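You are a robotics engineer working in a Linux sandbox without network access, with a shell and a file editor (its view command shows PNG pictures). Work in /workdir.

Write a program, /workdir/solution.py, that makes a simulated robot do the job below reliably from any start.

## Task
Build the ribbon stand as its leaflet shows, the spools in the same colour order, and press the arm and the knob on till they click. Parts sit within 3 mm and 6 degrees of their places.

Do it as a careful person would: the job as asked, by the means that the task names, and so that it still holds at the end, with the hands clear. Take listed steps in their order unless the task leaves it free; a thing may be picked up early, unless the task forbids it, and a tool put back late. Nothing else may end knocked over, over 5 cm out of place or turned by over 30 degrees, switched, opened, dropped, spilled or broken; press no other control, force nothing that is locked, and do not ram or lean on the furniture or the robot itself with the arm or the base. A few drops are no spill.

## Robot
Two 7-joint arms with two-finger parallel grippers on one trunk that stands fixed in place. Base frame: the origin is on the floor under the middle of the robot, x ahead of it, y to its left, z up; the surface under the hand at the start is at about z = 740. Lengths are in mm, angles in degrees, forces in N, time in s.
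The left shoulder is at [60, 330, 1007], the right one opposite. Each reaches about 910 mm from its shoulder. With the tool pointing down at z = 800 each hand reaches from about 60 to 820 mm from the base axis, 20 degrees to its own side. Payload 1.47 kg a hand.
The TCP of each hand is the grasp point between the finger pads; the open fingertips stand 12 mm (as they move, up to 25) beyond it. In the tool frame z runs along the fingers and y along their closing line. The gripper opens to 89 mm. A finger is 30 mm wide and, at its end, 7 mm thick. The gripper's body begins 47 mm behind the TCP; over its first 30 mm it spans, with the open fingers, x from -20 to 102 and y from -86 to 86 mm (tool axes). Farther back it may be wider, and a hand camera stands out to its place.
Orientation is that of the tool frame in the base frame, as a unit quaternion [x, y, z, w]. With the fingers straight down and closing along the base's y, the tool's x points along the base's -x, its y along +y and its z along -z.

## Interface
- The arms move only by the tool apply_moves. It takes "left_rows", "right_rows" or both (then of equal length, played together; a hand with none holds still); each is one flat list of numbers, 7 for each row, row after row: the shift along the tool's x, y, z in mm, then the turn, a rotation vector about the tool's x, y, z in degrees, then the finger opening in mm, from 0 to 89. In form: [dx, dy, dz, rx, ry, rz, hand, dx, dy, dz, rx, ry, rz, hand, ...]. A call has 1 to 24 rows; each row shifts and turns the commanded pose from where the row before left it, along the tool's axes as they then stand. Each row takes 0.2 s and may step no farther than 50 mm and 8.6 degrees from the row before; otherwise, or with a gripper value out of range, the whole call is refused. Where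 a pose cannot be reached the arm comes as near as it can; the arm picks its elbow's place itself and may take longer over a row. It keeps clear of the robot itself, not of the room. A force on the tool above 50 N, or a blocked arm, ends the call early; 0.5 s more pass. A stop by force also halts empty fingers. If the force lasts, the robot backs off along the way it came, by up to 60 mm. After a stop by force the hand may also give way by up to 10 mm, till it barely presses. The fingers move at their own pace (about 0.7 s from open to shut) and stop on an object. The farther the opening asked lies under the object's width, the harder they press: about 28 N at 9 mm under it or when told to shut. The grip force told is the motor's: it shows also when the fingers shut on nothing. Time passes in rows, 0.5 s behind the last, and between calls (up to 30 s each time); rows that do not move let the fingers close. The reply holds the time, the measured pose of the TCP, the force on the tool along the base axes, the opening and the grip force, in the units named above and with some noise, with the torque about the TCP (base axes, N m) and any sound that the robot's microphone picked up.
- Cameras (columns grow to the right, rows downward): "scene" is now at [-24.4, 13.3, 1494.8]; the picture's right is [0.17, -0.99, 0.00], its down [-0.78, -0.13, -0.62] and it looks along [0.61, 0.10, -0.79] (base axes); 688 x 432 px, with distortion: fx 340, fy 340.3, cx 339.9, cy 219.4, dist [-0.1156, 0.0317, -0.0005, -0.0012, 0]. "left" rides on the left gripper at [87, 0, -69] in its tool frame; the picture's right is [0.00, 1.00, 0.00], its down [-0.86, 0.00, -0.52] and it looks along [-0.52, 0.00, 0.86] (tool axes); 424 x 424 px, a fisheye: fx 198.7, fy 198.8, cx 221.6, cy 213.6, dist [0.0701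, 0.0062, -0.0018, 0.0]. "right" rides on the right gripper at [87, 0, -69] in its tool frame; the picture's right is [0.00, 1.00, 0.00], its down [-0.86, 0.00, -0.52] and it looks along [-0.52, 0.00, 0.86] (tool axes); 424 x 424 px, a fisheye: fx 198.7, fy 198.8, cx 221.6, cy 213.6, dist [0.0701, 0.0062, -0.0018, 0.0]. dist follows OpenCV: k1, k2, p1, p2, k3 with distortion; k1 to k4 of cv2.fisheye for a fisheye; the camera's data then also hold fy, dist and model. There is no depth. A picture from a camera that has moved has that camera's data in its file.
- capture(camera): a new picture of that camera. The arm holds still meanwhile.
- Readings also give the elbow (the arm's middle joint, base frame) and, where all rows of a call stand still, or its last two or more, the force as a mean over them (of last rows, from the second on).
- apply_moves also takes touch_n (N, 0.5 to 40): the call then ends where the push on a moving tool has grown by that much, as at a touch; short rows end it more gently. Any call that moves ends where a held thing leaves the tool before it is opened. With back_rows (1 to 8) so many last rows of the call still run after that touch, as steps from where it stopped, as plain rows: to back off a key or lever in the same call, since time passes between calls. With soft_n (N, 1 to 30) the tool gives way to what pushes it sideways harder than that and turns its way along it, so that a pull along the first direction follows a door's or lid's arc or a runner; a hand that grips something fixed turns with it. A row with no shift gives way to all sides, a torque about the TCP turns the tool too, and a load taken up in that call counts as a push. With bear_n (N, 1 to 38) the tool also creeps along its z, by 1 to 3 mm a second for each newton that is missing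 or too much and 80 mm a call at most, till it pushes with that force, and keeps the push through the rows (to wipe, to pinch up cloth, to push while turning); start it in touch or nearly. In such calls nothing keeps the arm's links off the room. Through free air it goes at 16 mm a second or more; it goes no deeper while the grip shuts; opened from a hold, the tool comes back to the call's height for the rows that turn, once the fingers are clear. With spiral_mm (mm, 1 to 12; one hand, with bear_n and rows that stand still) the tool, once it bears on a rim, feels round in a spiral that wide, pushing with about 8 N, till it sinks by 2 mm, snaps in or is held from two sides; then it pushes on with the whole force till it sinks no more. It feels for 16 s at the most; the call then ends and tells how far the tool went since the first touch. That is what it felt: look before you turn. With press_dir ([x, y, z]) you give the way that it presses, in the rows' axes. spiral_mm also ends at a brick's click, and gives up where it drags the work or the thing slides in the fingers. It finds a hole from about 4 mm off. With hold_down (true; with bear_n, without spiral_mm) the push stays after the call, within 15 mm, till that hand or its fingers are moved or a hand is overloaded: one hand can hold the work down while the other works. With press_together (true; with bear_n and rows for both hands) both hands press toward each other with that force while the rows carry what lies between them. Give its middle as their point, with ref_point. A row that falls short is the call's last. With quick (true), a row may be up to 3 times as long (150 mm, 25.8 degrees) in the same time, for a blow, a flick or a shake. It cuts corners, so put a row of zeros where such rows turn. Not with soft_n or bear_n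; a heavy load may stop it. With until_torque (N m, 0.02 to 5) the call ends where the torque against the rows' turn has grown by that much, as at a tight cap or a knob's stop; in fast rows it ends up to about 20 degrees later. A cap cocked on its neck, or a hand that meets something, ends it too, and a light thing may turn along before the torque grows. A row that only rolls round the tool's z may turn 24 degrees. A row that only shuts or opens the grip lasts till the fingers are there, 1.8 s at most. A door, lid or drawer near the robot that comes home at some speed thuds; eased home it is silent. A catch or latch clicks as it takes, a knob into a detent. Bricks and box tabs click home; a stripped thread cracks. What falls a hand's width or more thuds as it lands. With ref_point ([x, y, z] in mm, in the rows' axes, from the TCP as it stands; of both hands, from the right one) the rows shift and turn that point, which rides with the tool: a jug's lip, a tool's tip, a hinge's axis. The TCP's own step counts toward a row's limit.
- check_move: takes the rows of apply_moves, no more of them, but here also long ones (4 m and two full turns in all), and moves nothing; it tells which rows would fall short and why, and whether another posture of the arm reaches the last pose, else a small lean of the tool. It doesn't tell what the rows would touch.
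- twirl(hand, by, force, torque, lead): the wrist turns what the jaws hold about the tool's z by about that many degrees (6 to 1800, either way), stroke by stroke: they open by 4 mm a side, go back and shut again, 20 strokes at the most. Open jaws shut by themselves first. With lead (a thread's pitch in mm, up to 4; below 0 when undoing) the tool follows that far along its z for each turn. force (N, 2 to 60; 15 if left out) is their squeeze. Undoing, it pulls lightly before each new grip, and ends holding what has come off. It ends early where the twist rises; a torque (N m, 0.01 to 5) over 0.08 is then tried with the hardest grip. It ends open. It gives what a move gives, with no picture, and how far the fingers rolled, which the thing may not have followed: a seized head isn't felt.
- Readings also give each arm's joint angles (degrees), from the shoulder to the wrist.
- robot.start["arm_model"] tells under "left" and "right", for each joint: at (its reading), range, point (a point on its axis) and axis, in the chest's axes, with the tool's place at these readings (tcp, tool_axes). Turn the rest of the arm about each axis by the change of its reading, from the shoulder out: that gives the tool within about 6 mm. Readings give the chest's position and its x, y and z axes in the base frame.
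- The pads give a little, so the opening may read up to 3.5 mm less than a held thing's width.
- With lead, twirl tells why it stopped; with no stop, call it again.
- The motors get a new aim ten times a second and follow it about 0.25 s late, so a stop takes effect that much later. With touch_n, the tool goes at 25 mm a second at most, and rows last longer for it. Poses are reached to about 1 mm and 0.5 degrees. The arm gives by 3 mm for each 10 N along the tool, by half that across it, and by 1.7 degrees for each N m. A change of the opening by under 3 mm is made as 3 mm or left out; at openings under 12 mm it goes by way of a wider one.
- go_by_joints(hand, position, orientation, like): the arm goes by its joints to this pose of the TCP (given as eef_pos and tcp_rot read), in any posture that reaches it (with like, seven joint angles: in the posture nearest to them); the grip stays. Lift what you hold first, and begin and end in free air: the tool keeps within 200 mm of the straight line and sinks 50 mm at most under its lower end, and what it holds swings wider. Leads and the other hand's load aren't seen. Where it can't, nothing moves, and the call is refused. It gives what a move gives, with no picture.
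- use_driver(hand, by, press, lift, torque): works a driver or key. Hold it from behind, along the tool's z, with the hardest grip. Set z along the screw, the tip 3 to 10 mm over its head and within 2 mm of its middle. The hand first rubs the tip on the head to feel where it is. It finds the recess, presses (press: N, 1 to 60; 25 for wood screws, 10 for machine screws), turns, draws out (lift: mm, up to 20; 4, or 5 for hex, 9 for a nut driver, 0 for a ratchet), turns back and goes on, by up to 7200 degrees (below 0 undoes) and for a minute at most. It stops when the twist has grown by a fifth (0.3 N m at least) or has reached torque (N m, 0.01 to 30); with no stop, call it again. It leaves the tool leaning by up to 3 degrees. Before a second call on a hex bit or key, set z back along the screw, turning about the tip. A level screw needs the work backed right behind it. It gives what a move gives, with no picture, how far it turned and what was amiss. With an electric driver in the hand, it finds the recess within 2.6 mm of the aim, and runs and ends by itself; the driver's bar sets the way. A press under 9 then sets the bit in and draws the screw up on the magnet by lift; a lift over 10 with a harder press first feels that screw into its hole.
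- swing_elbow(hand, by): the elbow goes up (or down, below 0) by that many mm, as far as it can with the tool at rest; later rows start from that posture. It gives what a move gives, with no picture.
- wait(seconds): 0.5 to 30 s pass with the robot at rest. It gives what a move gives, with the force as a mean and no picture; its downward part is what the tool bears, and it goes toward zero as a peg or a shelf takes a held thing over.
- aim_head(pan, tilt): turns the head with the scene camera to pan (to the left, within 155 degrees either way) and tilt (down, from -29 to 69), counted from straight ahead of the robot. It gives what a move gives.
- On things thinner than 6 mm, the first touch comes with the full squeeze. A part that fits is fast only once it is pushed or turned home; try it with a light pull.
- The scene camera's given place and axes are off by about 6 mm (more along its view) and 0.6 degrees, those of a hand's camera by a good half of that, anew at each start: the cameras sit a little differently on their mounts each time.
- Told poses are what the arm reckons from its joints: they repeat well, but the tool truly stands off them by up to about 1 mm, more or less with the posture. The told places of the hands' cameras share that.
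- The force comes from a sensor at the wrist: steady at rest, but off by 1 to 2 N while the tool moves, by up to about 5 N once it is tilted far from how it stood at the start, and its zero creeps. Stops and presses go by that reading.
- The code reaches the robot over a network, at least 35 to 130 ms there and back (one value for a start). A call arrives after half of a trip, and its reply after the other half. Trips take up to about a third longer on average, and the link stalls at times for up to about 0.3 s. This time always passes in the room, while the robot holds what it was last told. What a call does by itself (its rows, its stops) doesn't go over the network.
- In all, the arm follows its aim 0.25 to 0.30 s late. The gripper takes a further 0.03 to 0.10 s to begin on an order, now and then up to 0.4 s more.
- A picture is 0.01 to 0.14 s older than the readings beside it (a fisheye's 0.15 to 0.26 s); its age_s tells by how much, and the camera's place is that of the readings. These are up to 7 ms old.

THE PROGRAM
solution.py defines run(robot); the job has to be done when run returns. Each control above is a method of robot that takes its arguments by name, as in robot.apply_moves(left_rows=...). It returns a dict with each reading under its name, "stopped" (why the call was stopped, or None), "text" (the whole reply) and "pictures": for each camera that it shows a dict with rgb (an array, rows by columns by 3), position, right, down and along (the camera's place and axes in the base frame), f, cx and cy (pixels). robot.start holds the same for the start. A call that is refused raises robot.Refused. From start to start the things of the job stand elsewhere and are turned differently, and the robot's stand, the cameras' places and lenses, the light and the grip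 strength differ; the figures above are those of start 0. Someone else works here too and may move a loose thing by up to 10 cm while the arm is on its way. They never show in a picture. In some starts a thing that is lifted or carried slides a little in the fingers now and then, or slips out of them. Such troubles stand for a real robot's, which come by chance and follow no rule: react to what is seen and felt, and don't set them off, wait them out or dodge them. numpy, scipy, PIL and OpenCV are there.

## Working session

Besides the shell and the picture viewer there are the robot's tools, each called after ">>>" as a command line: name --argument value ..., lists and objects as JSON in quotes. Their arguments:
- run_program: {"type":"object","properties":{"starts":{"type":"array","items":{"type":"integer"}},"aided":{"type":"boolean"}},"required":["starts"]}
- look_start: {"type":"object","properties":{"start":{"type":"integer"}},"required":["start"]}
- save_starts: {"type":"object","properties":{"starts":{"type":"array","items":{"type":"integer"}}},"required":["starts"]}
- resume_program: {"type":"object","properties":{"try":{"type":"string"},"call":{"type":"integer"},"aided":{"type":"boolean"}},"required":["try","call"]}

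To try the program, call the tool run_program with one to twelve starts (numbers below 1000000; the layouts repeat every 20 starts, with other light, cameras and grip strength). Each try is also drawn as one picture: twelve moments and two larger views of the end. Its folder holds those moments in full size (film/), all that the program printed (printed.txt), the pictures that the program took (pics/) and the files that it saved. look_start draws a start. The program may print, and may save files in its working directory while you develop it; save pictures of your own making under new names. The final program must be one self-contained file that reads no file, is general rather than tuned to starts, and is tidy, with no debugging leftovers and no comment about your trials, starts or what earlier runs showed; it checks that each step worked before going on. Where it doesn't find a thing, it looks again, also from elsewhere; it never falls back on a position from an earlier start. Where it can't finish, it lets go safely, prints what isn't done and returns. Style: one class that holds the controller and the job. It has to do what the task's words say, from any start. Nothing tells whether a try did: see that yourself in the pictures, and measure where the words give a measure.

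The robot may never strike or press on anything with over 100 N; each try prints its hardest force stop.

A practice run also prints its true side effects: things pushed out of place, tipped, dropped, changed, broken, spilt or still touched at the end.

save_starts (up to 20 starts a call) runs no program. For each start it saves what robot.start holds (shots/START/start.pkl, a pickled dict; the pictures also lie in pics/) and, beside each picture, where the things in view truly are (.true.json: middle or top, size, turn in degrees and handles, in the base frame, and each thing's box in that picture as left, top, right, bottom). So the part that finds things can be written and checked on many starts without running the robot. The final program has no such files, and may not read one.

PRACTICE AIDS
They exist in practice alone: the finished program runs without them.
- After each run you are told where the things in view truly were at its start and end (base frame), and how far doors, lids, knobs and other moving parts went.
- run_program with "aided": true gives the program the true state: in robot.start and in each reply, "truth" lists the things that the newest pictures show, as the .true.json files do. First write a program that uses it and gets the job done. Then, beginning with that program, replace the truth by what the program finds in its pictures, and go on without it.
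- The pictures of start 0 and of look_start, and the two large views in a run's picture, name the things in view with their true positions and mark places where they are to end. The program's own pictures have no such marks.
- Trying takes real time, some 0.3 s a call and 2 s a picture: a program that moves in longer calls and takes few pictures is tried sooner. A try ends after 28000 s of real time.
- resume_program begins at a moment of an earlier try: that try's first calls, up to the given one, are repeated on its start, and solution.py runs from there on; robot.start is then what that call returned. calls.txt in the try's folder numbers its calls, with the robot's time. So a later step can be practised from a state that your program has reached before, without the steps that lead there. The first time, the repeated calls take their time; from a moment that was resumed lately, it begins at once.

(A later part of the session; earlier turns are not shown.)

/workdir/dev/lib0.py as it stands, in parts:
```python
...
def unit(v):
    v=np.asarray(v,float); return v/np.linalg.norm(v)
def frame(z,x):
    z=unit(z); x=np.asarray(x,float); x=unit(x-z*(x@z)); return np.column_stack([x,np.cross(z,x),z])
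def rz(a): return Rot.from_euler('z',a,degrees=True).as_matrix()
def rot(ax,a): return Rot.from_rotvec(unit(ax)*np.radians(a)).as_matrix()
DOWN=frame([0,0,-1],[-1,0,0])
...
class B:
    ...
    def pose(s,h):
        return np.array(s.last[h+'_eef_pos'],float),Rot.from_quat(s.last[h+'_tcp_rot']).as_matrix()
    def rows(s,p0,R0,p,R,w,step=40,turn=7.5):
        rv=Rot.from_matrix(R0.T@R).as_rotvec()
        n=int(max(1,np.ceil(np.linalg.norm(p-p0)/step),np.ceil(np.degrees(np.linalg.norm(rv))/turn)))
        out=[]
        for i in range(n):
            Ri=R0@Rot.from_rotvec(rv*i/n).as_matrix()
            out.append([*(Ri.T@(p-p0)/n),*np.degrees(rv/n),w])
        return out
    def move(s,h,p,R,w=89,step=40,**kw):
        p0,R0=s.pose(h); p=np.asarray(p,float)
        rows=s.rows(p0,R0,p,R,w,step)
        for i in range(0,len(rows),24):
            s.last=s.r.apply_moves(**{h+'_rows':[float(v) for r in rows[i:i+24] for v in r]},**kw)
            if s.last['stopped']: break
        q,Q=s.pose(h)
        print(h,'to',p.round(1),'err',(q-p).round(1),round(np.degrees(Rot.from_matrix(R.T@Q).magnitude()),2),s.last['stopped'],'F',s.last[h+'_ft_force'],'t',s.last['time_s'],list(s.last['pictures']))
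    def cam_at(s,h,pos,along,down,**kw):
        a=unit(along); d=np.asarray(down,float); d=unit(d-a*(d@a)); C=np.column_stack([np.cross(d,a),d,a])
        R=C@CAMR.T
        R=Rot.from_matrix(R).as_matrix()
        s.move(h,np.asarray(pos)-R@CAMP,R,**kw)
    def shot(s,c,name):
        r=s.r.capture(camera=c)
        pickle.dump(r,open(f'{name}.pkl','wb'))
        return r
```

```bash
cd /workdir; ls runs/003_start1 runs/003_start1/pics; head -30 runs/003_start1/calls.txt | cut -c1-200; cat > dev/util.py <<'EOF'
import numpy as np, cv2, pickle, json
from PIL import Image
def load(path):
    if path.endswith('.pkl'):
        r=pickle.load(open(path,'rb')); return list(r['pictures'].values())[0]
    c=json.load(open(path.replace('.png','.json')))
    for k in ('position','right','down','along','dist'): c[k]=np.array(c[k],float)
    c['rgb']=np.array(Image.open(path).convert('RGB')); return c
def project(c,P):
    P=np.asarray(P,float)-c['position']
    x,y,z=P@c['right'],P@c['down'],P@c['along']
    k=c['dist']
    if c['model']=='fisheye':
        r=np.hypot(x,y)+1e-12; t=np.arctan2(r,z); t2=t*t
        d=t*(1+t2*(k[0]+t2*(k[1]+t2*(k[2]+t2*k[3]))))
        u,v=d*x/r,d*y/r
    else:
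        a,b=x/z,y/z; r2=a*a+b*b; g=1+r2*(k[0]+r2*(k[1]+r2*k[4]))
        u=a*g+2*k[2]*a*b+k[3]*(r2+2*a*a); v=b*g+k[2]*(r2+2*b*b)+2*k[3]*a*b
    return np.stack([c['f']*u+c['cx'],c['fy']*v+c['cy']],-1)
def plane(c,o,ex,ey,w,h,s):
    u,v=np.meshgrid((np.arange(int(w*s))+.5)/s-w/2,(np.arange(int(h*s))+.5)/s-h/2)
    P=np.asarray(o,float)+u[...,None]*np.asarray(ex,float)+v[...,None]*np.asarray(ey,float)
    m=project(c,P).astype(np.float32)
    return cv2.remap(c['rgb'],m[...,0],m[...,1],cv2.INTER_CUBIC)
def grid(ims,n,path):
    h=max(i.shape[0] for i in ims); w=max(i.shape[1] for i in ims)
    G=np.zeros((h*((len(ims)+n-1)//n),w*n,3),np.uint8)
    for k,i in enumerate(ims):
        if i.ndim==2: i=np.dstack([i]*3)
        G[h*(k//n):h*(k//n)+i.shape[0],w*(k%n):w*(k%n)+i.shape[1]]=i
    Image.fromarray(G).save(path)
EOF
python3 -c "
import sys; sys.path.insert(0,'dev')
from util import *
ims=[cv2.resize(load(f'runs/003_start1/l{i}.pkl')['rgb'][::-1,::-1][80:400,20:404],None,fx=2,fy=2,interpolation=cv2.INTER_CUBIC) for i in (1,3,6,4)]
grid(ims,2,'v/a.png')
"
```

```text
runs/003_start1:
calls.txt
film
film.png
l0.pkl
l1.pkl
l2.pkl
l3.pkl
l4.pkl
l5.pkl
l6.pkl
l7.pkl
l8.pkl
l9.pkl
pics
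printed.txt
s0.pkl
solution.py

runs/003_start1/pics:
000_left.json
000_left.png
000_right.json
000_right.png
000_scene.json
000_scene.png
005_scene.json
005_scene.png
009_left.json
009_left.png
011_left.json
011_left.png
013_left.json
013_left.png
016_left.json
016_left.png
018_left.json
018_left.png
020_left.json
020_left.png
022_left.json
022_left.png
025_left.json
025_left.png
027_left.json
027_left.png
029_left.json
029_left.png
1 3.2 s apply_moves
2 5.5 s apply_moves
3 6.7 s aim_head
4 6.8 s capture
5 10.0 s apply_moves
6 11.8 s apply_moves
7 11.9 s capture
8 13.5 s apply_moves
9 13.6 s capture
10 15.6 s apply_moves
11 15.7 s capture
12 17.1 s apply_moves
13 17.1 s capture
14 19.2 s apply_moves
15 19.3 s capture
16 20.5 s apply_moves
17 20.6 s capture
18 21.8 s apply_moves
19 21.9 s capture
20 22.9 s apply_moves
21 23.0 s capture
22 24.2 s apply_moves
23 24.3 s capture
24 25.6 s apply_moves
25 25.6 s capture
```

View /workdir/v/a.png

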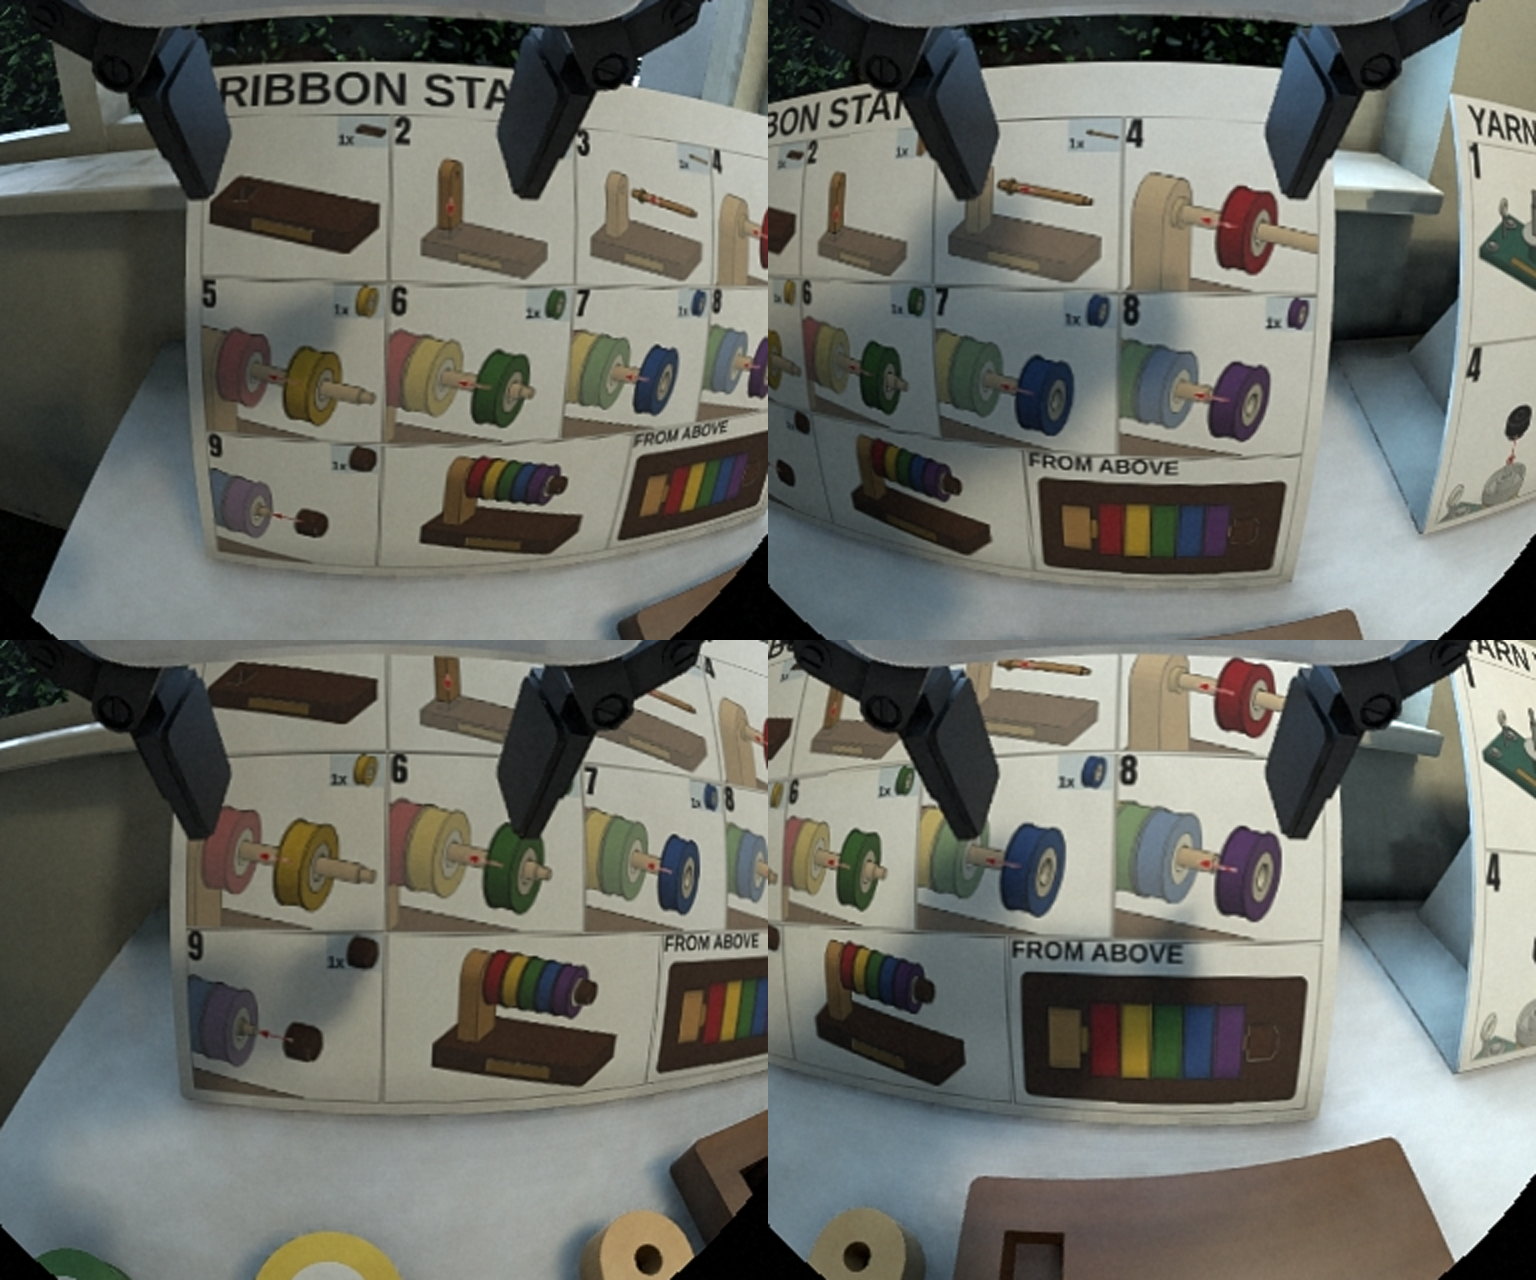

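```bash
cd /workdir
cat dev/lib0.py > solution.py; cat >> solution.py <<'EOF'
def run(robot):
    b=B(robot)
    b.move('right',[350,-400,1050],DOWN)
    def top(name,x,y,z,d=(1,0,0)):
        b.cam_at('left',[x,y,z],[0,0,-1],d); b.shot('left',name)
    def side(name,t,d,dist,el):
        d=unit(d); a=d*np.cos(np.radians(el))+np.array([0,0,-1])*np.sin(np.radians(el))
        b.cam_at('left',np.array(t)-a*dist,a,[0,0,1]); b.shot('left',name)
    top('spool',409,445,890)
    top('up',497,229,890)
    top('plinth',534,150,895)
    top('knob',382,118,890)
    top('arm',315,84,895)
    side('arm_s',[315,84,760],[1,0,0],90,40)
    side('arm_s2',[315,130,760],[1,0,0],70,45)
    side('arm_s3',[315,30,760],[1,0,0],70,45)
    side('knob_s',[382,118,750],[1,0,0],90,50)
    side('up_s',[497,229,750],[1,0,0],110,50)
    side('pl_s',[534,140,768],[1,0,0],90,55)
    side('spool_s',[409,445,750],[1,0,0],110,45)
EOF
python3 -c "
import sys; sys.path.insert(0,'dev')
from util import *
ims=[]
for s in range(20):
    c=load(f'shots/{s}/pics/000_right.png')
    ims.append(c['rgb'][::-1,::-1][60:260,60:360])
grid(ims,5,'v/a.png')
"
```

```text
(no output)
```

>>> run_program --starts '[1]' --aided true

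```text
start 1: the program ran to its end; ended at 25 s after 25 calls; force stops 0; side effects: none; picture: runs/004_start1/film.png
truly, at the start (base frame, mm): ribbon stand plinth middle [534.0, 88.0, 754.0], turned -87.0 degrees; ribbon stand upright middle [497.0, 229.0, 751.0], turned 178.0 degrees; satin ribbon spool middle [409.0, 445.0, 750.0], turned 59.0 degrees; satin ribbon spool middle [531.0, 353.0, 750.0], turned 35.0 degrees; satin ribbon spool middle [508.0, 455.0, 750.0], turned 94.0 degrees; satin ribbon spool middle [321.0, 213.0, 750.0], turned 91.0 degrees; satin ribbon spool middle [379.0, 340.0, 750.0], turned 40.0 degrees; ribbon stand arm middle [315.0, 84.0, 760.0], turned -1.0 degrees; ribbon stand knob middle [382.0, 118.0, 750.0], turned 57.0 degrees; dowel rest middle [316.0, 78.0, 750.0], turned -90.0 degrees; ribbon stand leaflet middle [715.0, 227.0, 873.0], turned -92.0 degrees; pressure cup middle [382.0, -155.0, 747.0], turned -90.0 degrees; waxer thumb nut middle [382.0, -235.0, 747.0], turned -90.0 degrees
truly, at the end (base frame, mm): ribbon stand plinth middle [560.0, 87.0, 754.0], turned -100.0 degrees; ribbon stand upright middle [518.0, 261.0, 751.0], turned 161.0 degrees; satin ribbon spool middle [409.0, 445.0, 750.0], turned 59.0 degrees; satin ribbon spool middle [531.0, 353.0, 750.0], turned 35.0 degrees; satin ribbon spool middle [508.0, 455.0, 750.0], turned 94.0 degrees; satin ribbon spool middle [321.0, 213.0, 750.0], turned 91.0 degrees; satin ribbon spool middle [379.0, 340.0, 750.0], turned 40.0 degrees; ribbon stand arm middle [315.0, 84.0, 760.0], turned 0.0 degrees; ribbon stand knob middle [385.0, 74.0, 750.0], turned 57.0 degrees; scrap tray middle [392.0, -445.0, 753.0], turned -90.0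 degrees; worn wax ring middle [382.0, -315.0, 748.0], turned -90.0 degrees; new wax ring middle [492.0, -385.0, 748.0], turned -90.0 degrees; waxer thumb nut middle [382.0, -235.0, 747.0], turned -90.0 degrees; ribbon stand leaflet middle [719.0, 227.0, 873.0], turned -92.0 degrees; dowel rest middle [316.0, 78.0, 750.0], turned -90.0 degrees; pressure cup middle [382.0, -155.0, 747.0], turned -90.0 degrees
right to [ 350. -400. 1050.] err [-0.5 -1.4 -0.6] 0.23 None F [0.2, 0.0, 0.2] t 3.2 []
left to [448. 445. 786.] err [ 0.6  0.9 -0.4] 0.36 None F [0.5, 0.5, 0.1] t 5.5 []
left to [536. 229. 786.] err [-0.8 -0.8  1.4] 0.38 None F [0.5, 1.0, 0.2] t 7.4 []
left to [573. 150. 791.] err [ 0.1 -0.2  0.3] 0.14 None F [0.2, 0.4, 0.6] t 8.7 []
left to [421. 118. 786.] err [ 0.5 -0.7 -0. ] 0.37 None F [0.3, 0.1, 0.2] t 11.0 []
left to [354.  84. 791.] err [-0.7  0.1  0.5] 0.14 None F [-0.4, -0.1, -0.3] t 12.3 []
left to [350.8  84.  780.9] err [ 0.3  0.2 -0.3] 0.24 None F [0.4, 0.0, 0.2] t 15.2 []
left to [366.6 130.  763.5] err [-1.1 -0.9 -0.1] 0.21 None F [0.1, 0.1, 0.1] t 16.3 []
left to [366.6  30.  763.5] err [ 0.4 12.  -0.2] 0.37 None F [0.2, 0.0, 0.2] t 17.9 []
left to [420.8 118.  764.3] err [-1.3 -2.9  0.1] 0.36 None F [0.7, -0.3, 0.0] t 19.5 []
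left to [523.  229.  779.7] err [-0.6  1.   0.4] 0.15 None F [-0.1, 0.1, 0.1] t 21.0 []
left to [573.9 140.  778.9] err [ 0.6 -0.7  0.3] 0.5 None F [-1.2, 0.8, 2.6] t 22.4 []
left to [432.3 445.  781.8] err [-1.3  0.2 -0.3] 0.24 None F [0.6, 0.5, -0.1] t 24.9 []
```

View /workdir/v/a.png

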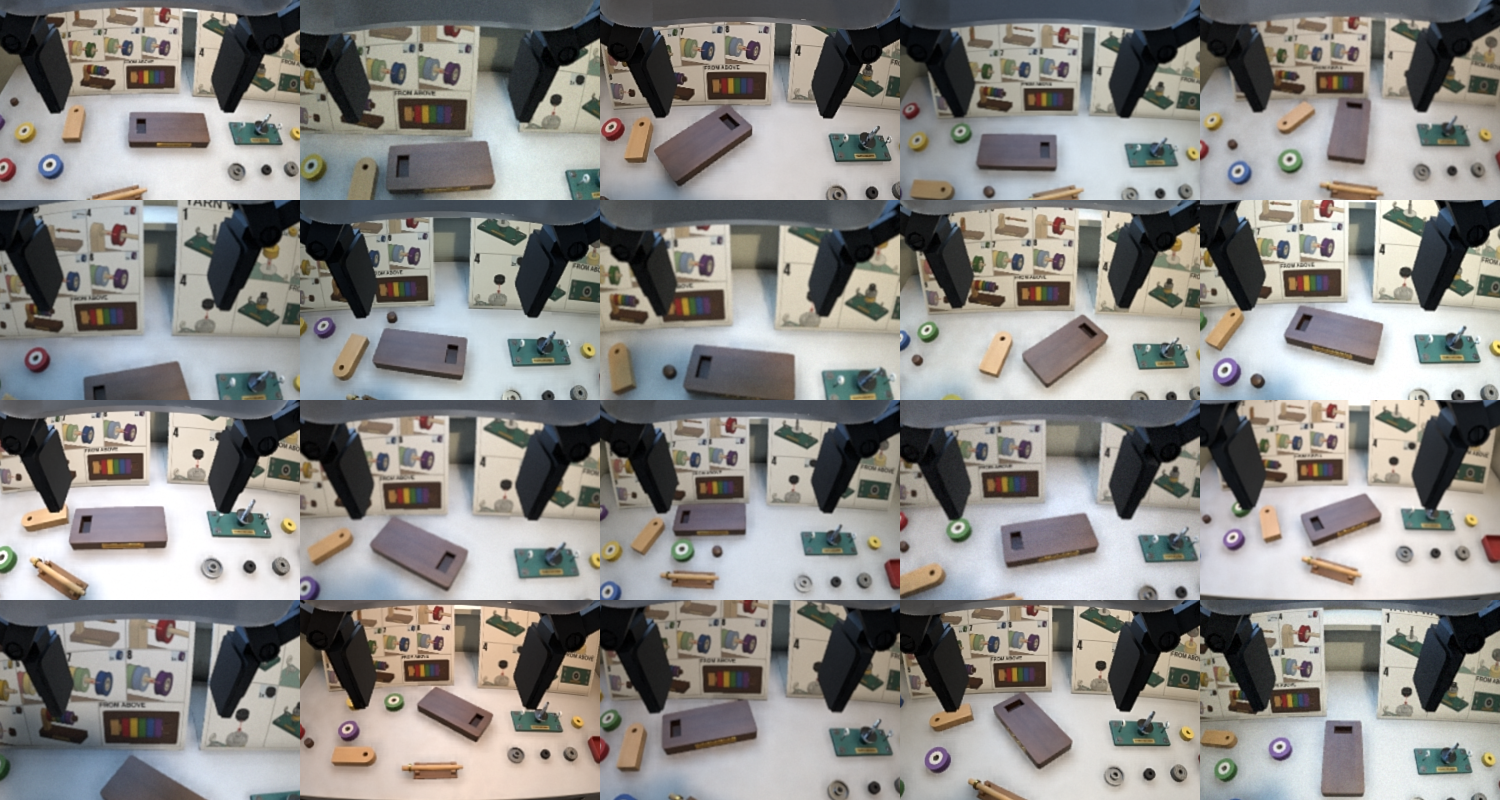

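```bash
cd /workdir; python3 -c "
import sys; sys.path.insert(0,'dev')
from util import *
d='runs/004_start1/'
def top(n,x,y,z,w,h,s):
    im=plane(load(d+n+'.pkl'),[x,y,z],[0,-1,0],[-1,0,0],w,h,s).copy()
    for k in range(-100,101,10):
        cv2.line(im,(int((k+w/2)*s),0),(int((k+w/2)*s),8),(255,0,0),1); cv2.line(im,(0,int((k+h/2)*s)),(8,int((k+h/2)*s)),(255,0,0),1)
    return im
ims=[top('spool',409,445,760,80,80,6),top('up',497,229,762,120,120,4),top('plinth',531,150,768,120,120,4),top('knob',382,118,760,80,80,6),top('arm',315,84,760,160,160,3)]
ims+=[cv2.resize(load(d+n+'.pkl')['rgb'][::-1,::-1][90:330,82:322],None,fx=2,fy=2,interpolation=cv2.INTER_CUBIC) for n in ['arm_s2','arm_s3','knob_s','spool_s']]
grid(ims,3,'v/a.png')
"
```

```text
(no output)
```

View /workdir/v/a.png

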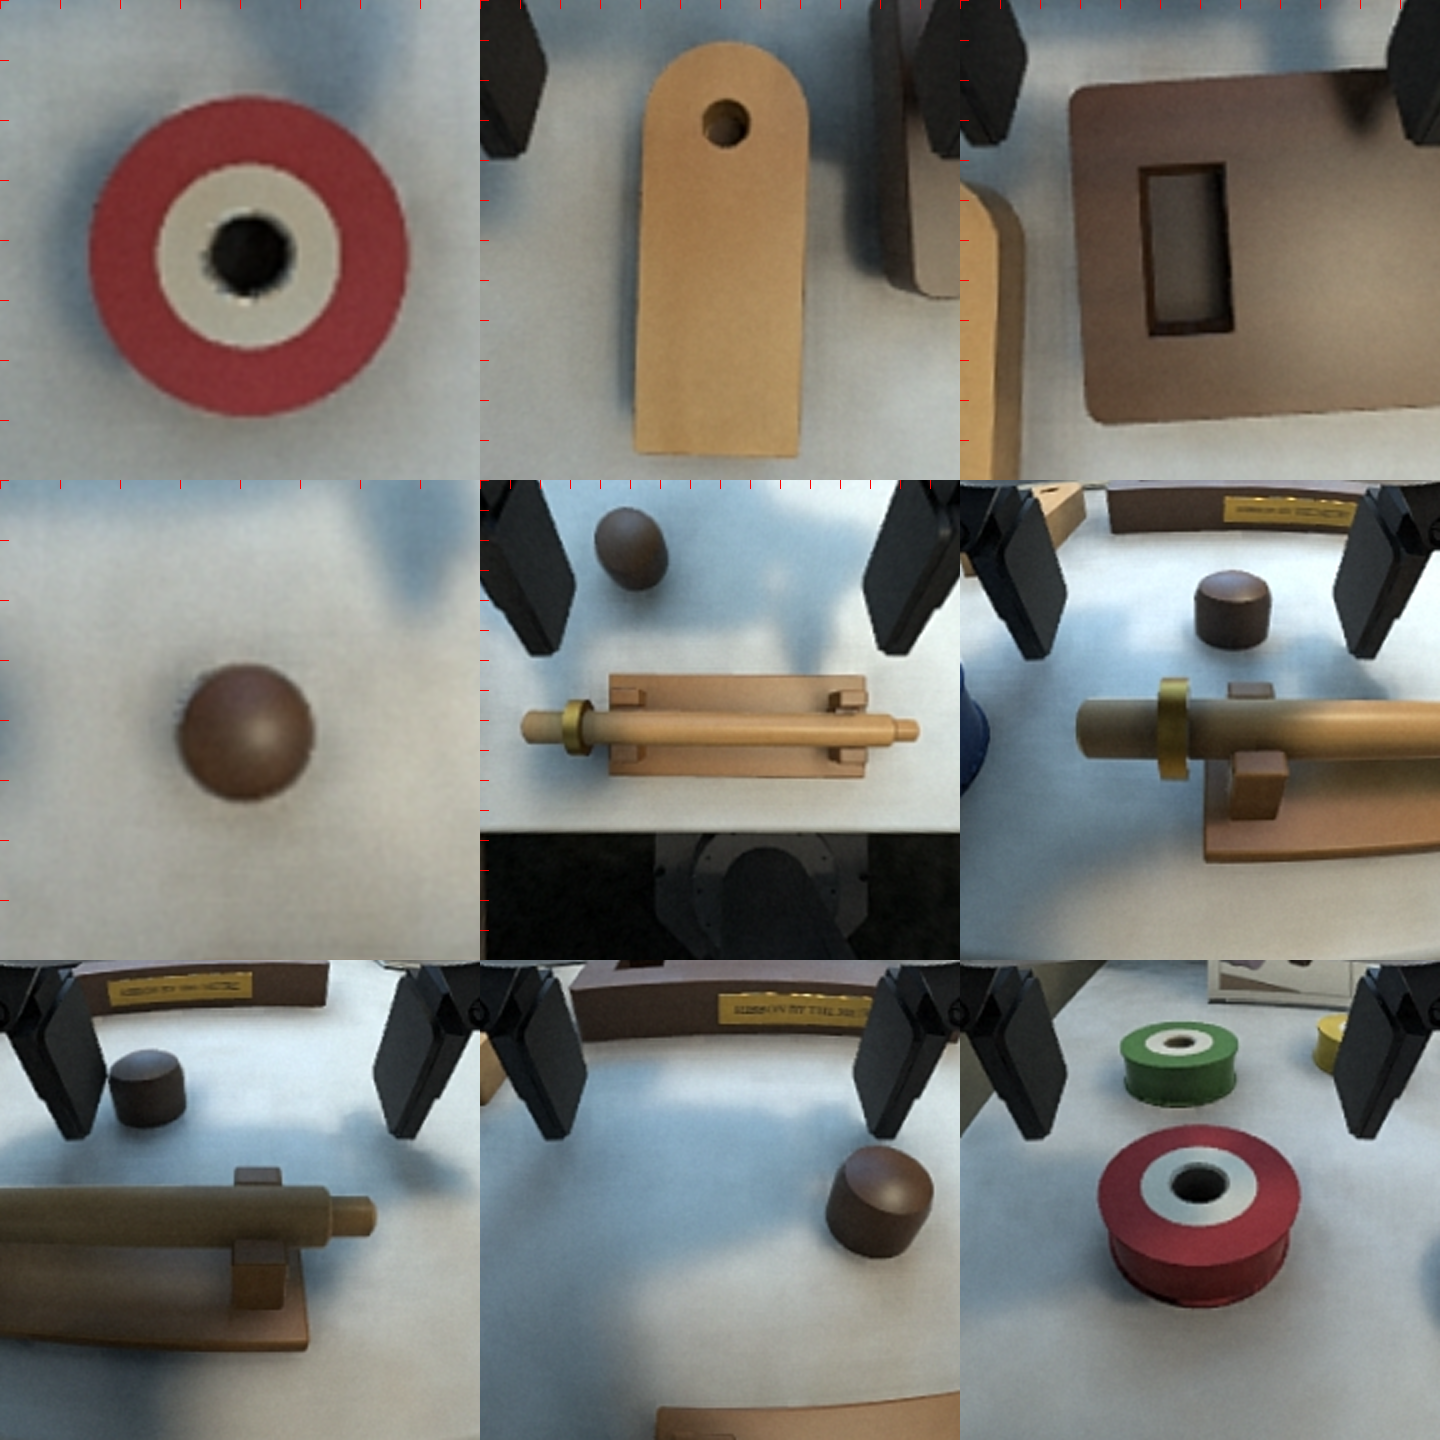

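```bash
cd /workdir
cat dev/lib0.py > solution.py; cat >> solution.py <<'EOF'
def tool(psi,tilt):
    return rz(psi)@rot([0,1,0],-tilt)@frame([0,0,-1],[1,0,0])
def run(robot):
    b=B(robot)
    print([t for t in robot.start['truth'] if 'plinth' in t['name']][:1])
    b.move('right',[350,-400,1050],DOWN)
    b.move('left',[480,300,1000],tool(60,0))
    b.move('left',[500,200,900],tool(-70,45))
    def rel(rows):
        b.last=robot.apply_moves(left_rows=rows); print(rows[:6],len(rows)//7,b.last['left_eef_pos'],b.last['left_tcp_rot'],b.last['left_ft_force'])
    for i in range(3): rel([0,0,0,0,0,0,89])
    for i in range(4): rel([0,0.3,0,0,0,0,89])
    for i in range(4): rel([0,-0.3,0,0,0,0,89])
    for d in (20,-20,20,-20):
        rel([0,d,0,0,0,0,89]); rel([0,0,0,0,0,0,89]*3)
    a=rz(-87)[:,0]; g=np.array([534,88,0])-a*85.75
    R=tool(3+0,0)
    b.move('left',g+[0,0,830],R,32)
    b.move('left',g+[0,0,830],tool(-90,0),32)
    R=tool(-177,0)
    b.move('left',g+[0,0,830],R,32)
    b.shot('left','p0')
    b.move('left',g+[0,0,750],R,32,touch_n=4)
    p,_=b.pose('left'); g[2]=p[2]+2
    b.move('left',g,R,32); b.shot('left','p1')
    b.move('left',g,R,0); print(b.last['left_width'],b.last['left_grip_force'])
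    b.move('left',g+[0,0,50],R,0,step=10)
    r=robot.wait(seconds=1); print(r['left_ft_force'],r['left_moment'],r['left_width'])
    print([t for t in b.shot('left','p2')['truth'] if 'plinth' in t['name']]); b.shot('scene','p3')
    c=np.array([480,50,g[2]+50])
    b.move('left',c-a*85.75,R,0,step=20)
    for k in (60,120,180):
        b.move('left',c-rz(k)@a*85.75,rz(k)@R,0,step=20)
    b.move('left',c-rz(k)@a*85.75-[0,0,50],rz(k)@R,0,step=8)
    b.move('left',c-rz(k)@a*85.75-[0,0,50],rz(k)@R,32)
    b.move('left',c-rz(k)@a*85.75+[0,0,50],rz(k)@R,32)
    print([t for t in b.shot('left','p4')['truth'] if 'plinth' in t['name']])
EOF
```

```text
(no output)
```

>>> run_program --starts '[1]' --aided true

```text
start 1: the program ran to its end; ended at 61 s after 42 calls; force stops 0; side effects: none; picture: runs/005_start1/film.png
truly, at the start (base frame, mm): ribbon stand plinth middle [534.0, 88.0, 754.0], turned -87.0 degrees; ribbon stand upright middle [497.0, 229.0, 751.0], turned 178.0 degrees; satin ribbon spool middle [409.0, 445.0, 750.0], turned 59.0 degrees; satin ribbon spool middle [531.0, 353.0, 750.0], turned 35.0 degrees; satin ribbon spool middle [508.0, 455.0, 750.0], turned 94.0 degrees; satin ribbon spool middle [321.0, 213.0, 750.0], turned 91.0 degrees; satin ribbon spool middle [379.0, 340.0, 750.0], turned 40.0 degrees; ribbon stand arm middle [315.0, 84.0, 760.0], turned -1.0 degrees; ribbon stand knob middle [382.0, 118.0, 750.0], turned 57.0 degrees; dowel rest middle [316.0, 78.0, 750.0], turned -90.0 degrees; ribbon stand leaflet middle [715.0, 227.0, 873.0], turned -92.0 degrees; pressure cup middle [382.0, -155.0, 747.0], turned -90.0 degrees; waxer thumb nut middle [382.0, -235.0, 747.0], turned -90.0 degrees
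truly, at the end (base frame, mm): ribbon stand plinth middle [481.0, 51.0, 754.0], turned 93.0 degrees; ribbon stand upright middle [497.0, 229.0, 751.0], turned 178.0 degrees; satin ribbon spool middle [409.0, 445.0, 750.0], turned 59.0 degrees; satin ribbon spool middle [531.0, 353.0, 750.0], turned 35.0 degrees; satin ribbon spool middle [508.0, 455.0, 750.0], turned 94.0 degrees; satin ribbon spool middle [321.0, 213.0, 750.0], turned 91.0 degrees; satin ribbon spool middle [379.0, 340.0, 750.0], turned 40.0 degrees; ribbon stand arm middle [315.0, 84.0, 760.0], turned -1.0 degrees; ribbon stand knob middle [382.0, 118.0, 750.0], turned 57.0 degrees; pressure cup middle [382.0, -155.0, 747.0], turned -90.0 degrees; dowel rest middle [316.0, 78.0, 750.0], turned -90.0 degrees; waxer thumb nut middle [382.0, -235.0, 747.0], turned -90.0 degrees; scrap tray middle [392.0, -445.0, 753.0], turned -90.0 degrees; worn wax ring middle [382.0, -315.0, 748.0], turned -90.0 degrees; new wax ring middle [492.0, -385.0, 748.0], turned -90.0 degrees; ribbon stand leaflet middle [715.0, 227.0, 873.0], turned -92.0 degrees
.757, -0.53, 0.315, 0.218] [0.0, 0.0, 0.2]
[0, 20, 0, 0, 0, 0] 1 [480.7, 193.3, 901.0] [0.757, -0.53, 0.315, 0.217] [0.4, 0.2, 0.3]
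[0, 0, 0, 0, 0, 0] 3 [481.0, 193.4, 900.8] [0.757, -0.53, 0.315, 0.218] [0.4, 0.3, 0.2]
[0, -20, 0, 0, 0, 0] 1 [499.4, 200.1, 900.4] [0.757, -0.531, 0.314, 0.218] [0.2, -0.4, 0.2]
[0, 0, 0, 0, 0, 0] 3 [499.1, 200.2, 900.4] [0.757, -0.53, 0.314, 0.218] [0.0, -0.3, 0.3]
[0, 20, 0, 0, 0, 0] 1 [480.4, 193.1, 900.6] [0.757, -0.529, 0.315, 0.217] [0.1, -0.3, 0.2]
[0, 0, 0, 0, 0, 0] 3 [480.5, 193.1, 900.5] [0.757, -0.53, 0.315, 0.218] [0.4, -0.2, 0.4]
[0, -20, 0, 0, 0, 0] 1 [499.6, 200.5, 899.9] [0.757, -0.531, 0.314, 0.218] [0.1, -0.3, -0.1]
[0, 0, 0, 0, 0, 0] 3 [499.4, 200.6, 899.9] [0.757, -0.53, 0.315, 0.218] [0.2, -0.2, -0.1]
left to [529.5 173.6 830. ] err [ 0.9 -0.6  0.4] 0.19 None F [0.0, 0.0, 0.0] t 31.9 []
left to [529.5 173.6 830. ] err [-0.5 -0.1  0.9] 0.41 None F [0.0, 0.3, 0.2] t 35.2 []
left to [529.5 173.6 830. ] err [-1.1  0.4 -1. ] 0.31 None F [0.3, -0.1, -0.1] t 38.2 []
left to [529.5 173.6 750. ] err [-0.4 -0.2 23.1] 0.51 stopped in row 2 (left hand): the force on the tool changed by as much as was asked; the commanded pose now lies on the row's line, as far along as the tool got F [0.2, 0.2, -0.1] t 41.5 []
left to [529.5 173.6 775.1] err [0.1 0.3 0.1] 0.29 None F [0.2, 0.0, 0.2] t 42.4 []
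left to [529.5 173.6 775.1] err [ 0.2  0.4 -0.1] 0.36 None F [0.9, -0.5, 0.0] t 43.8 []
17.6 28.0
left to [529.5 173.6 825.1] err [-0.  -0.2 -0.3] 0.66 None F [-0.5, 0.2, -2.9] t 45.7 []
[0.2, -0.2, -2.6] [0.27, 0.03, -0.01] 17.6
[{'name': 'ribbon stand plinth', 'centre': [533.0, 87.0, 804.0], 'size': [190.0, 90.0, 28.0], 'yaw': -87.0, 'tilt': 1, 'foot_top_z': [789.0, 819.0]}]
left to [475.5 135.6 825.1] err [ 0.1  0.5 -0.1] 0.15 None F [0.6, -0.1, -2.7] t 49.0 []
left to [403.6  88.9 825.1] err [-0.4  0.1 -0.4] 0.4 None F [0.4, 0.3, -2.7] t 51.6 []
left to [408.1   3.3 825.1] err [-0.5  0.4 -0.4] 0.23 None F [-0.4, 0.3, -3.4] t 54.0 []
left to [484.5 -35.6 825.1] err [ 0.7 -0.5 -0.3] 0.15 None F [0.1, 0.1, -2.9] t 56.2 []
left to [484.5 -35.6 775.1] err [0.5 0.5 0.6] 0.34 None F [-0.3, 0.5, -1.3] t 58.2 []
left to [484.5 -35.6 775.1] err [-0.2 -0.1 -0.2] 0.34 None F [-0.2, 0.3, -0.3] t 59.6 []
left to [484.5 -35.6 875.1] err [-1.   0.6 -0.1] 0.36 None F [0.6, 0.2, -0.1] t 61.0 []
[{'name': 'ribbon stand plinth', 'centre': [481.0, 51.0, 754.0], 'size': [190.0, 90.0, 28.0], 'yaw': 93.0, 'tilt': 0, 'foot_top_z': [740.0, 768.0]}]
```

```bash
cd /workdir; head -18 runs/005_start1/printed.txt | cut -c1-200; python3 -c "
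import sys; sys.path.insert(0,'dev')
from util import *
d='runs/005_start1/'
ims=[load(d+n+'.pkl')['rgb'] for n in ['p0','p1','p2']]
grid(ims,3,'v/a.png')
for s in range(8):
  for c in ('left','right','scene'):
    k=load(f'shots/{s}/pics/000_{c}.png'); print(s,c,k['f'],k['fy'],k['cx'],k['cy'],k['dist'])
"
```

```text
[{'name': 'ribbon stand plinth', 'centre': [534.0, 88.0, 754.0], 'size': [190.0, 90.0, 28.0], 'yaw': -87.0, 'tilt': 0, 'foot_top_z': [740.0, 768.0]}]
right to [ 350. -400. 1050.] err [-0.5 -1.4 -0.6] 0.23 None F [0.2, 0.0, 0.2] t 3.2 []
left to [ 480.  300. 1000.] err [ 0.8 -0.2 -0.7] 0.11 None F [0.2, 0.2, 0.2] t 7.3 []
left to [500. 200. 900.] err [0.1 0.1 1. ] 0.29 None F [0.3, 0.1, 0.5] t 11.6 []
[0, 0, 0, 0, 0, 0] 1 [499.9, 200.3, 900.8] [0.757, -0.53, 0.315, 0.218] [0.2, -0.4, 0.5]
[0, 0, 0, 0, 0, 0] 1 [499.9, 200.3, 900.9] [0.757, -0.53, 0.315, 0.218] [0.3, -0.1, 0.3]
[0, 0, 0, 0, 0, 0] 1 [499.9, 200.3, 900.9] [0.757, -0.53, 0.315, 0.218] [0.4, -0.2, 0.2]
[0, 0.3, 0, 0, 0, 0] 1 [499.9, 200.3, 900.9] [0.757, -0.53, 0.315, 0.218] [0.4, -0.3, 0.7]
[0, 0.3, 0, 0, 0, 0] 1 [498.8, 200.2, 900.5] [0.757, -0.53, 0.315, 0.218] [0.2, -0.1, 0.5]
[0, 0.3, 0, 0, 0, 0] 1 [498.9, 200.2, 900.6] [0.757, -0.53, 0.315, 0.218] [0.2, 0.0, 0.2]
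[0, 0.3, 0, 0, 0, 0] 1 [498.9, 200.3, 900.6] [0.757, -0.53, 0.315, 0.218] [0.3, 0.0, 0.3]
[0, -0.3, 0, 0, 0, 0] 1 [498.9, 200.3, 900.6] [0.757, -0.53, 0.315, 0.218] [0.1, 0.0, 0.4]
[0, -0.3, 0, 0, 0, 0] 1 [498.9, 200.2, 900.5] [0.757, -0.53, 0.315, 0.218] [0.2, 0.1, 0.4]
[0, -0.3, 0, 0, 0, 0] 1 [498.9, 200.3, 900.6] [0.757, -0.53, 0.315, 0.218] [0.1, -0.1, 0.4]
[0, -0.3, 0, 0, 0, 0] 1 [499.9, 200.4, 900.8] [0.757, -0.53, 0.315, 0.218] [0.0, 0.0, 0.2]
[0, 20, 0, 0, 0, 0] 1 [480.7, 193.3, 901.0] [0.757, -0.53, 0.315, 0.217] [0.4, 0.2, 0.3]
[0, 0, 0, 0, 0, 0] 3 [481.0, 193.4, 900.8] [0.757, -0.53, 0.315, 0.218] [0.4, 0.3, 0.2]
[0, -20, 0, 0, 0, 0] 1 [499.4, 200.1, 900.4] [0.757, -0.531, 0.314, 0.218] [0.2, -0.4, 0.2]
0 left 198.7 198.8 221.6 213.6 [ 0.0701  0.0062 -0.0018  0.    ]
0 right 198.7 198.8 221.6 213.6 [ 0.0701  0.0062 -0.0018  0.    ]
0 scene 340.0 340.3 339.9 219.4 [-0.1156  0.0317 -0.0005 -0.0012  0.    ]
1 left 198.7 198.8 221.6 213.6 [ 0.0701  0.0062 -0.0018  0.    ]
1 right 198.7 198.8 221.6 213.6 [ 0.0701  0.0062 -0.0018  0.    ]
1 scene 339.6 339.8 339.9 219.4 [-0.1156  0.0317 -0.0005 -0.0012  0.    ]
2 left 198.7 198.8 221.6 213.6 [ 0.0701  0.0062 -0.0018  0.    ]
2 right 198.7 198.8 221.6 213.6 [ 0.0701  0.0062 -0.0018  0.    ]
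2 scene 316.5 316.7 339.9 219.4 [-0.1156  0.0317 -0.0005 -0.0012  0.    ]
3 left 198.7 198.8 221.6 213.6 [ 0.0701  0.0062 -0.0018  0.    ]
3 right 198.7 198.8 221.6 213.6 [ 0.0701  0.0062 -0.0018  0.    ]
3 scene 393.5 393.8 339.9 219.4 [-0.1156  0.0317 -0.0005 -0.0012  0.    ]
4 left 198.7 198.8 221.6 213.6 [ 0.0701  0.0062 -0.0018  0.    ]
4 right 198.7 198.8 221.6 213.6 [ 0.0701  0.0062 -0.0018  0.    ]
4 scene 379.1 379.4 339.9 219.4 [-0.1156  0.0317 -0.0005 -0.0012  0.    ]
5 left 198.7 198.8 221.6 213.6 [ 0.0701  0.0062 -0.0018  0.    ]
5 right 198.7 198.8 221.6 213.6 [ 0.0701  0.0062 -0.0018  0.    ]
5 scene 371.5 371.8 339.9 219.4 [-0.1156  0.0317 -0.0005 -0.0012  0.    ]
6 left 198.7 198.8 221.6 213.6 [ 0.0701  0.0062 -0.0018  0.    ]
6 right 198.7 198.8 221.6 213.6 [ 0.0701  0.0062 -0.0018  0.    ]
6 scene 329.9 330.2 339.9 219.4 [-0.1156  0.0317 -0.0005 -0.0012  0.    ]
7 left 198.7 198.8 221.6 213.6 [ 0.0701  0.0062 -0.0018  0.    ]
7 right 198.7 198.8 221.6 213.6 [ 0.0701  0.0062 -0.0018  0.    ]
7 scene 333.7 334.0 339.9 219.4 [-0.1156  0.0317 -0.0005 -0.0012  0.    ]
```

View /workdir/v/a.png

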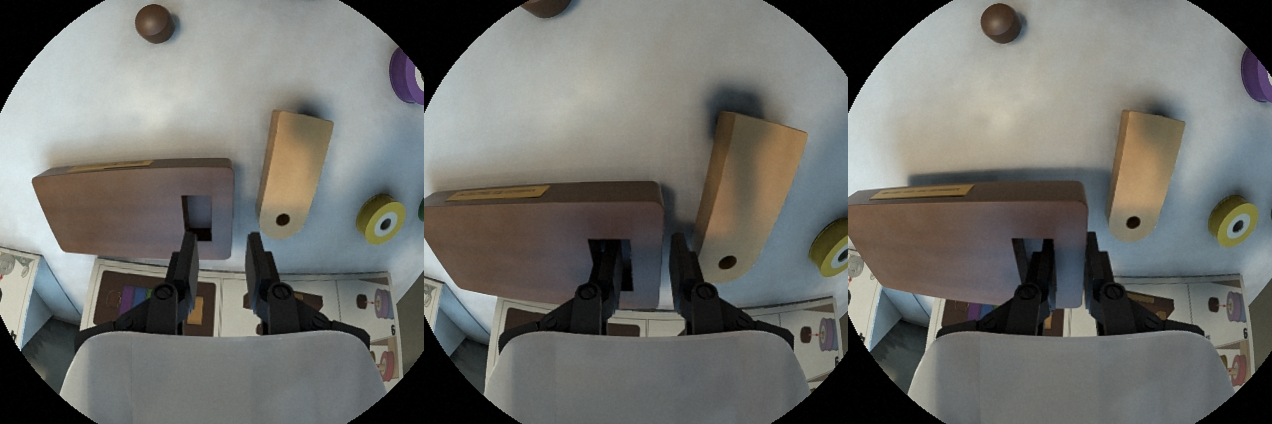

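```bash
cd /workdir
cat > dev/lib1.py <<'EOF'
import numpy as np, cv2, pickle
from scipy.spatial.transform import Rotation as Rot
def unit(v):
    v=np.asarray(v,float); return v/np.linalg.norm(v)
def rz(a): return Rot.from_euler('z',a,degrees=True).as_matrix()
def ry(a): return Rot.from_euler('y',a,degrees=True).as_matrix()
def tool(psi,tilt): return rz(psi)@ry(-tilt)@np.diag([1.,-1,-1])
def tipz(w): return np.sqrt(55**2-(35.465-(89-w)/2)**2)-30.04
Z=np.array([0,0,1.])
class B:
    def __init__(s,robot):
        s.r=robot; s.last=robot.wait(seconds=0.5); s.aim={h:s.pose(h) for h in ('left','right')}
        s.w={h:(0 if s.last[h+'_grip_force']>5 else s.last[h+'_width']) for h in s.aim}
    def pose(s,h):
        return np.array(s.last[h+'_eef_pos'],float),Rot.from_quat(s.last[h+'_tcp_rot']).as_matrix()
    def move(s,h,p,R=None,w=None,step=40,say=None,n=1,**kw):
        p0,R0=s.aim[h]; p=np.asarray(p,float); R=R0 if R is None else R
        if w is not None: s.w[h]=w
        rv=Rot.from_matrix(R0.T@R).as_rotvec()
        n=int(max(n,np.ceil(np.linalg.norm(p-p0)/step),np.ceil(np.degrees(np.linalg.norm(rv))/7.5)))
        rows=[[*((R0@Rot.from_rotvec(rv*i/n).as_matrix()).T@(p-p0)/n),*np.degrees(rv/n),s.w[h]] for i in range(n)]
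        for i in range(0,len(rows),24):
            s.last=s.r.apply_moves(**{h+'_rows':[float(v) for r in rows[i:i+24] for v in r]},**kw)
            if s.last['stopped']: break
        q,Q=s.pose(h)
        s.aim[h]=(q,Q) if s.last['stopped'] or 'bear_n' in kw or 'soft_n' in kw else (p,R)
        ang=np.degrees(Rot.from_matrix(R.T@Q).magnitude())
        extra=[l for l in s.last['text'].split('\n') if not l.startswith(('left','right','chest','head','time'))]
        if say or extra or np.linalg.norm(q-p)>2.5 or ang>1.5:
            print(say,h,'at',q.round(1),'err',(q-p).round(1),round(ang,1),'FL',s.last['left_ft_force'],'FR',s.last['right_ft_force'],'w',s.last[h+'_width'],'t',s.last['time_s'],extra)
    def rel(s,h,d,**kw): s.move(h,s.aim[h][0]+np.asarray(d,float),**kw)
    def grip(s,h,w): s.rel(h,[0,0,0],w=w,say='grip')
    def shot(s,c,name,*what):
        r=s.r.capture(camera=c); r['state']=s.last
        pickle.dump(r,open(f'{name}.pkl','wb'))
        for t in r['truth']:
            if any(k in t['name'] for k in what): print('   ',t['name'],t['centre'],t['yaw'],t['tilt'],t['foot_top_z'])
        return r
EOF
cat dev/lib1.py > solution.py; cat >> solution.py <<'EOF'
def run(robot):
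    b=B(robot)
    print(robot.check_move(left_rows=[300,0,0,0,0,0,50, 300,0,0,0,0,0,50]))
    d=rz(-2)[:,0]; foot=np.array([497,229,751.])-55*d
    R=tool(-2,-15); c=foot+d*90; c[2]=742
    p=c-R@[15,0,tipz(44)]
    b.move('left',p+Z*80,R,62); b.shot('left','u0')
    b.move('left',p,R,step=15); b.grip('left',0)
    p,R=b.pose('left'); ft=R.T@(foot-p)
    b.rel('left',Z*120,step=20); b.shot('left','u1','upright')
    a=rz(93)[:,0]; sock=np.array([481,51,768.])-65*a
    R=tool(-87,75)
    b.move('left',[500,150,930],tool(-87,20))
    b.move('left',sock+Z*25-R@ft,R,say='hover'); b.shot('left','u2','upright','plinth'); b.shot('scene','u3')
    print(b.last['left_joint angles'])
    b.rel('left',-Z*21,say='near')
    b.rel('left',-Z*26,step=2,touch_n=3,say='down'); b.shot('left','u4','upright','plinth')
    b.rel('left',[0,0,0],n=2,bear_n=10,spiral_mm=3,press_dir=list(R.T@-Z),say='spiral'); b.shot('left','u5','upright','plinth')
    b.grip('left',62); b.rel('left',-R[:,2]*60); b.shot('left','u6','upright','plinth')
EOF
```

```text
(no output)
```

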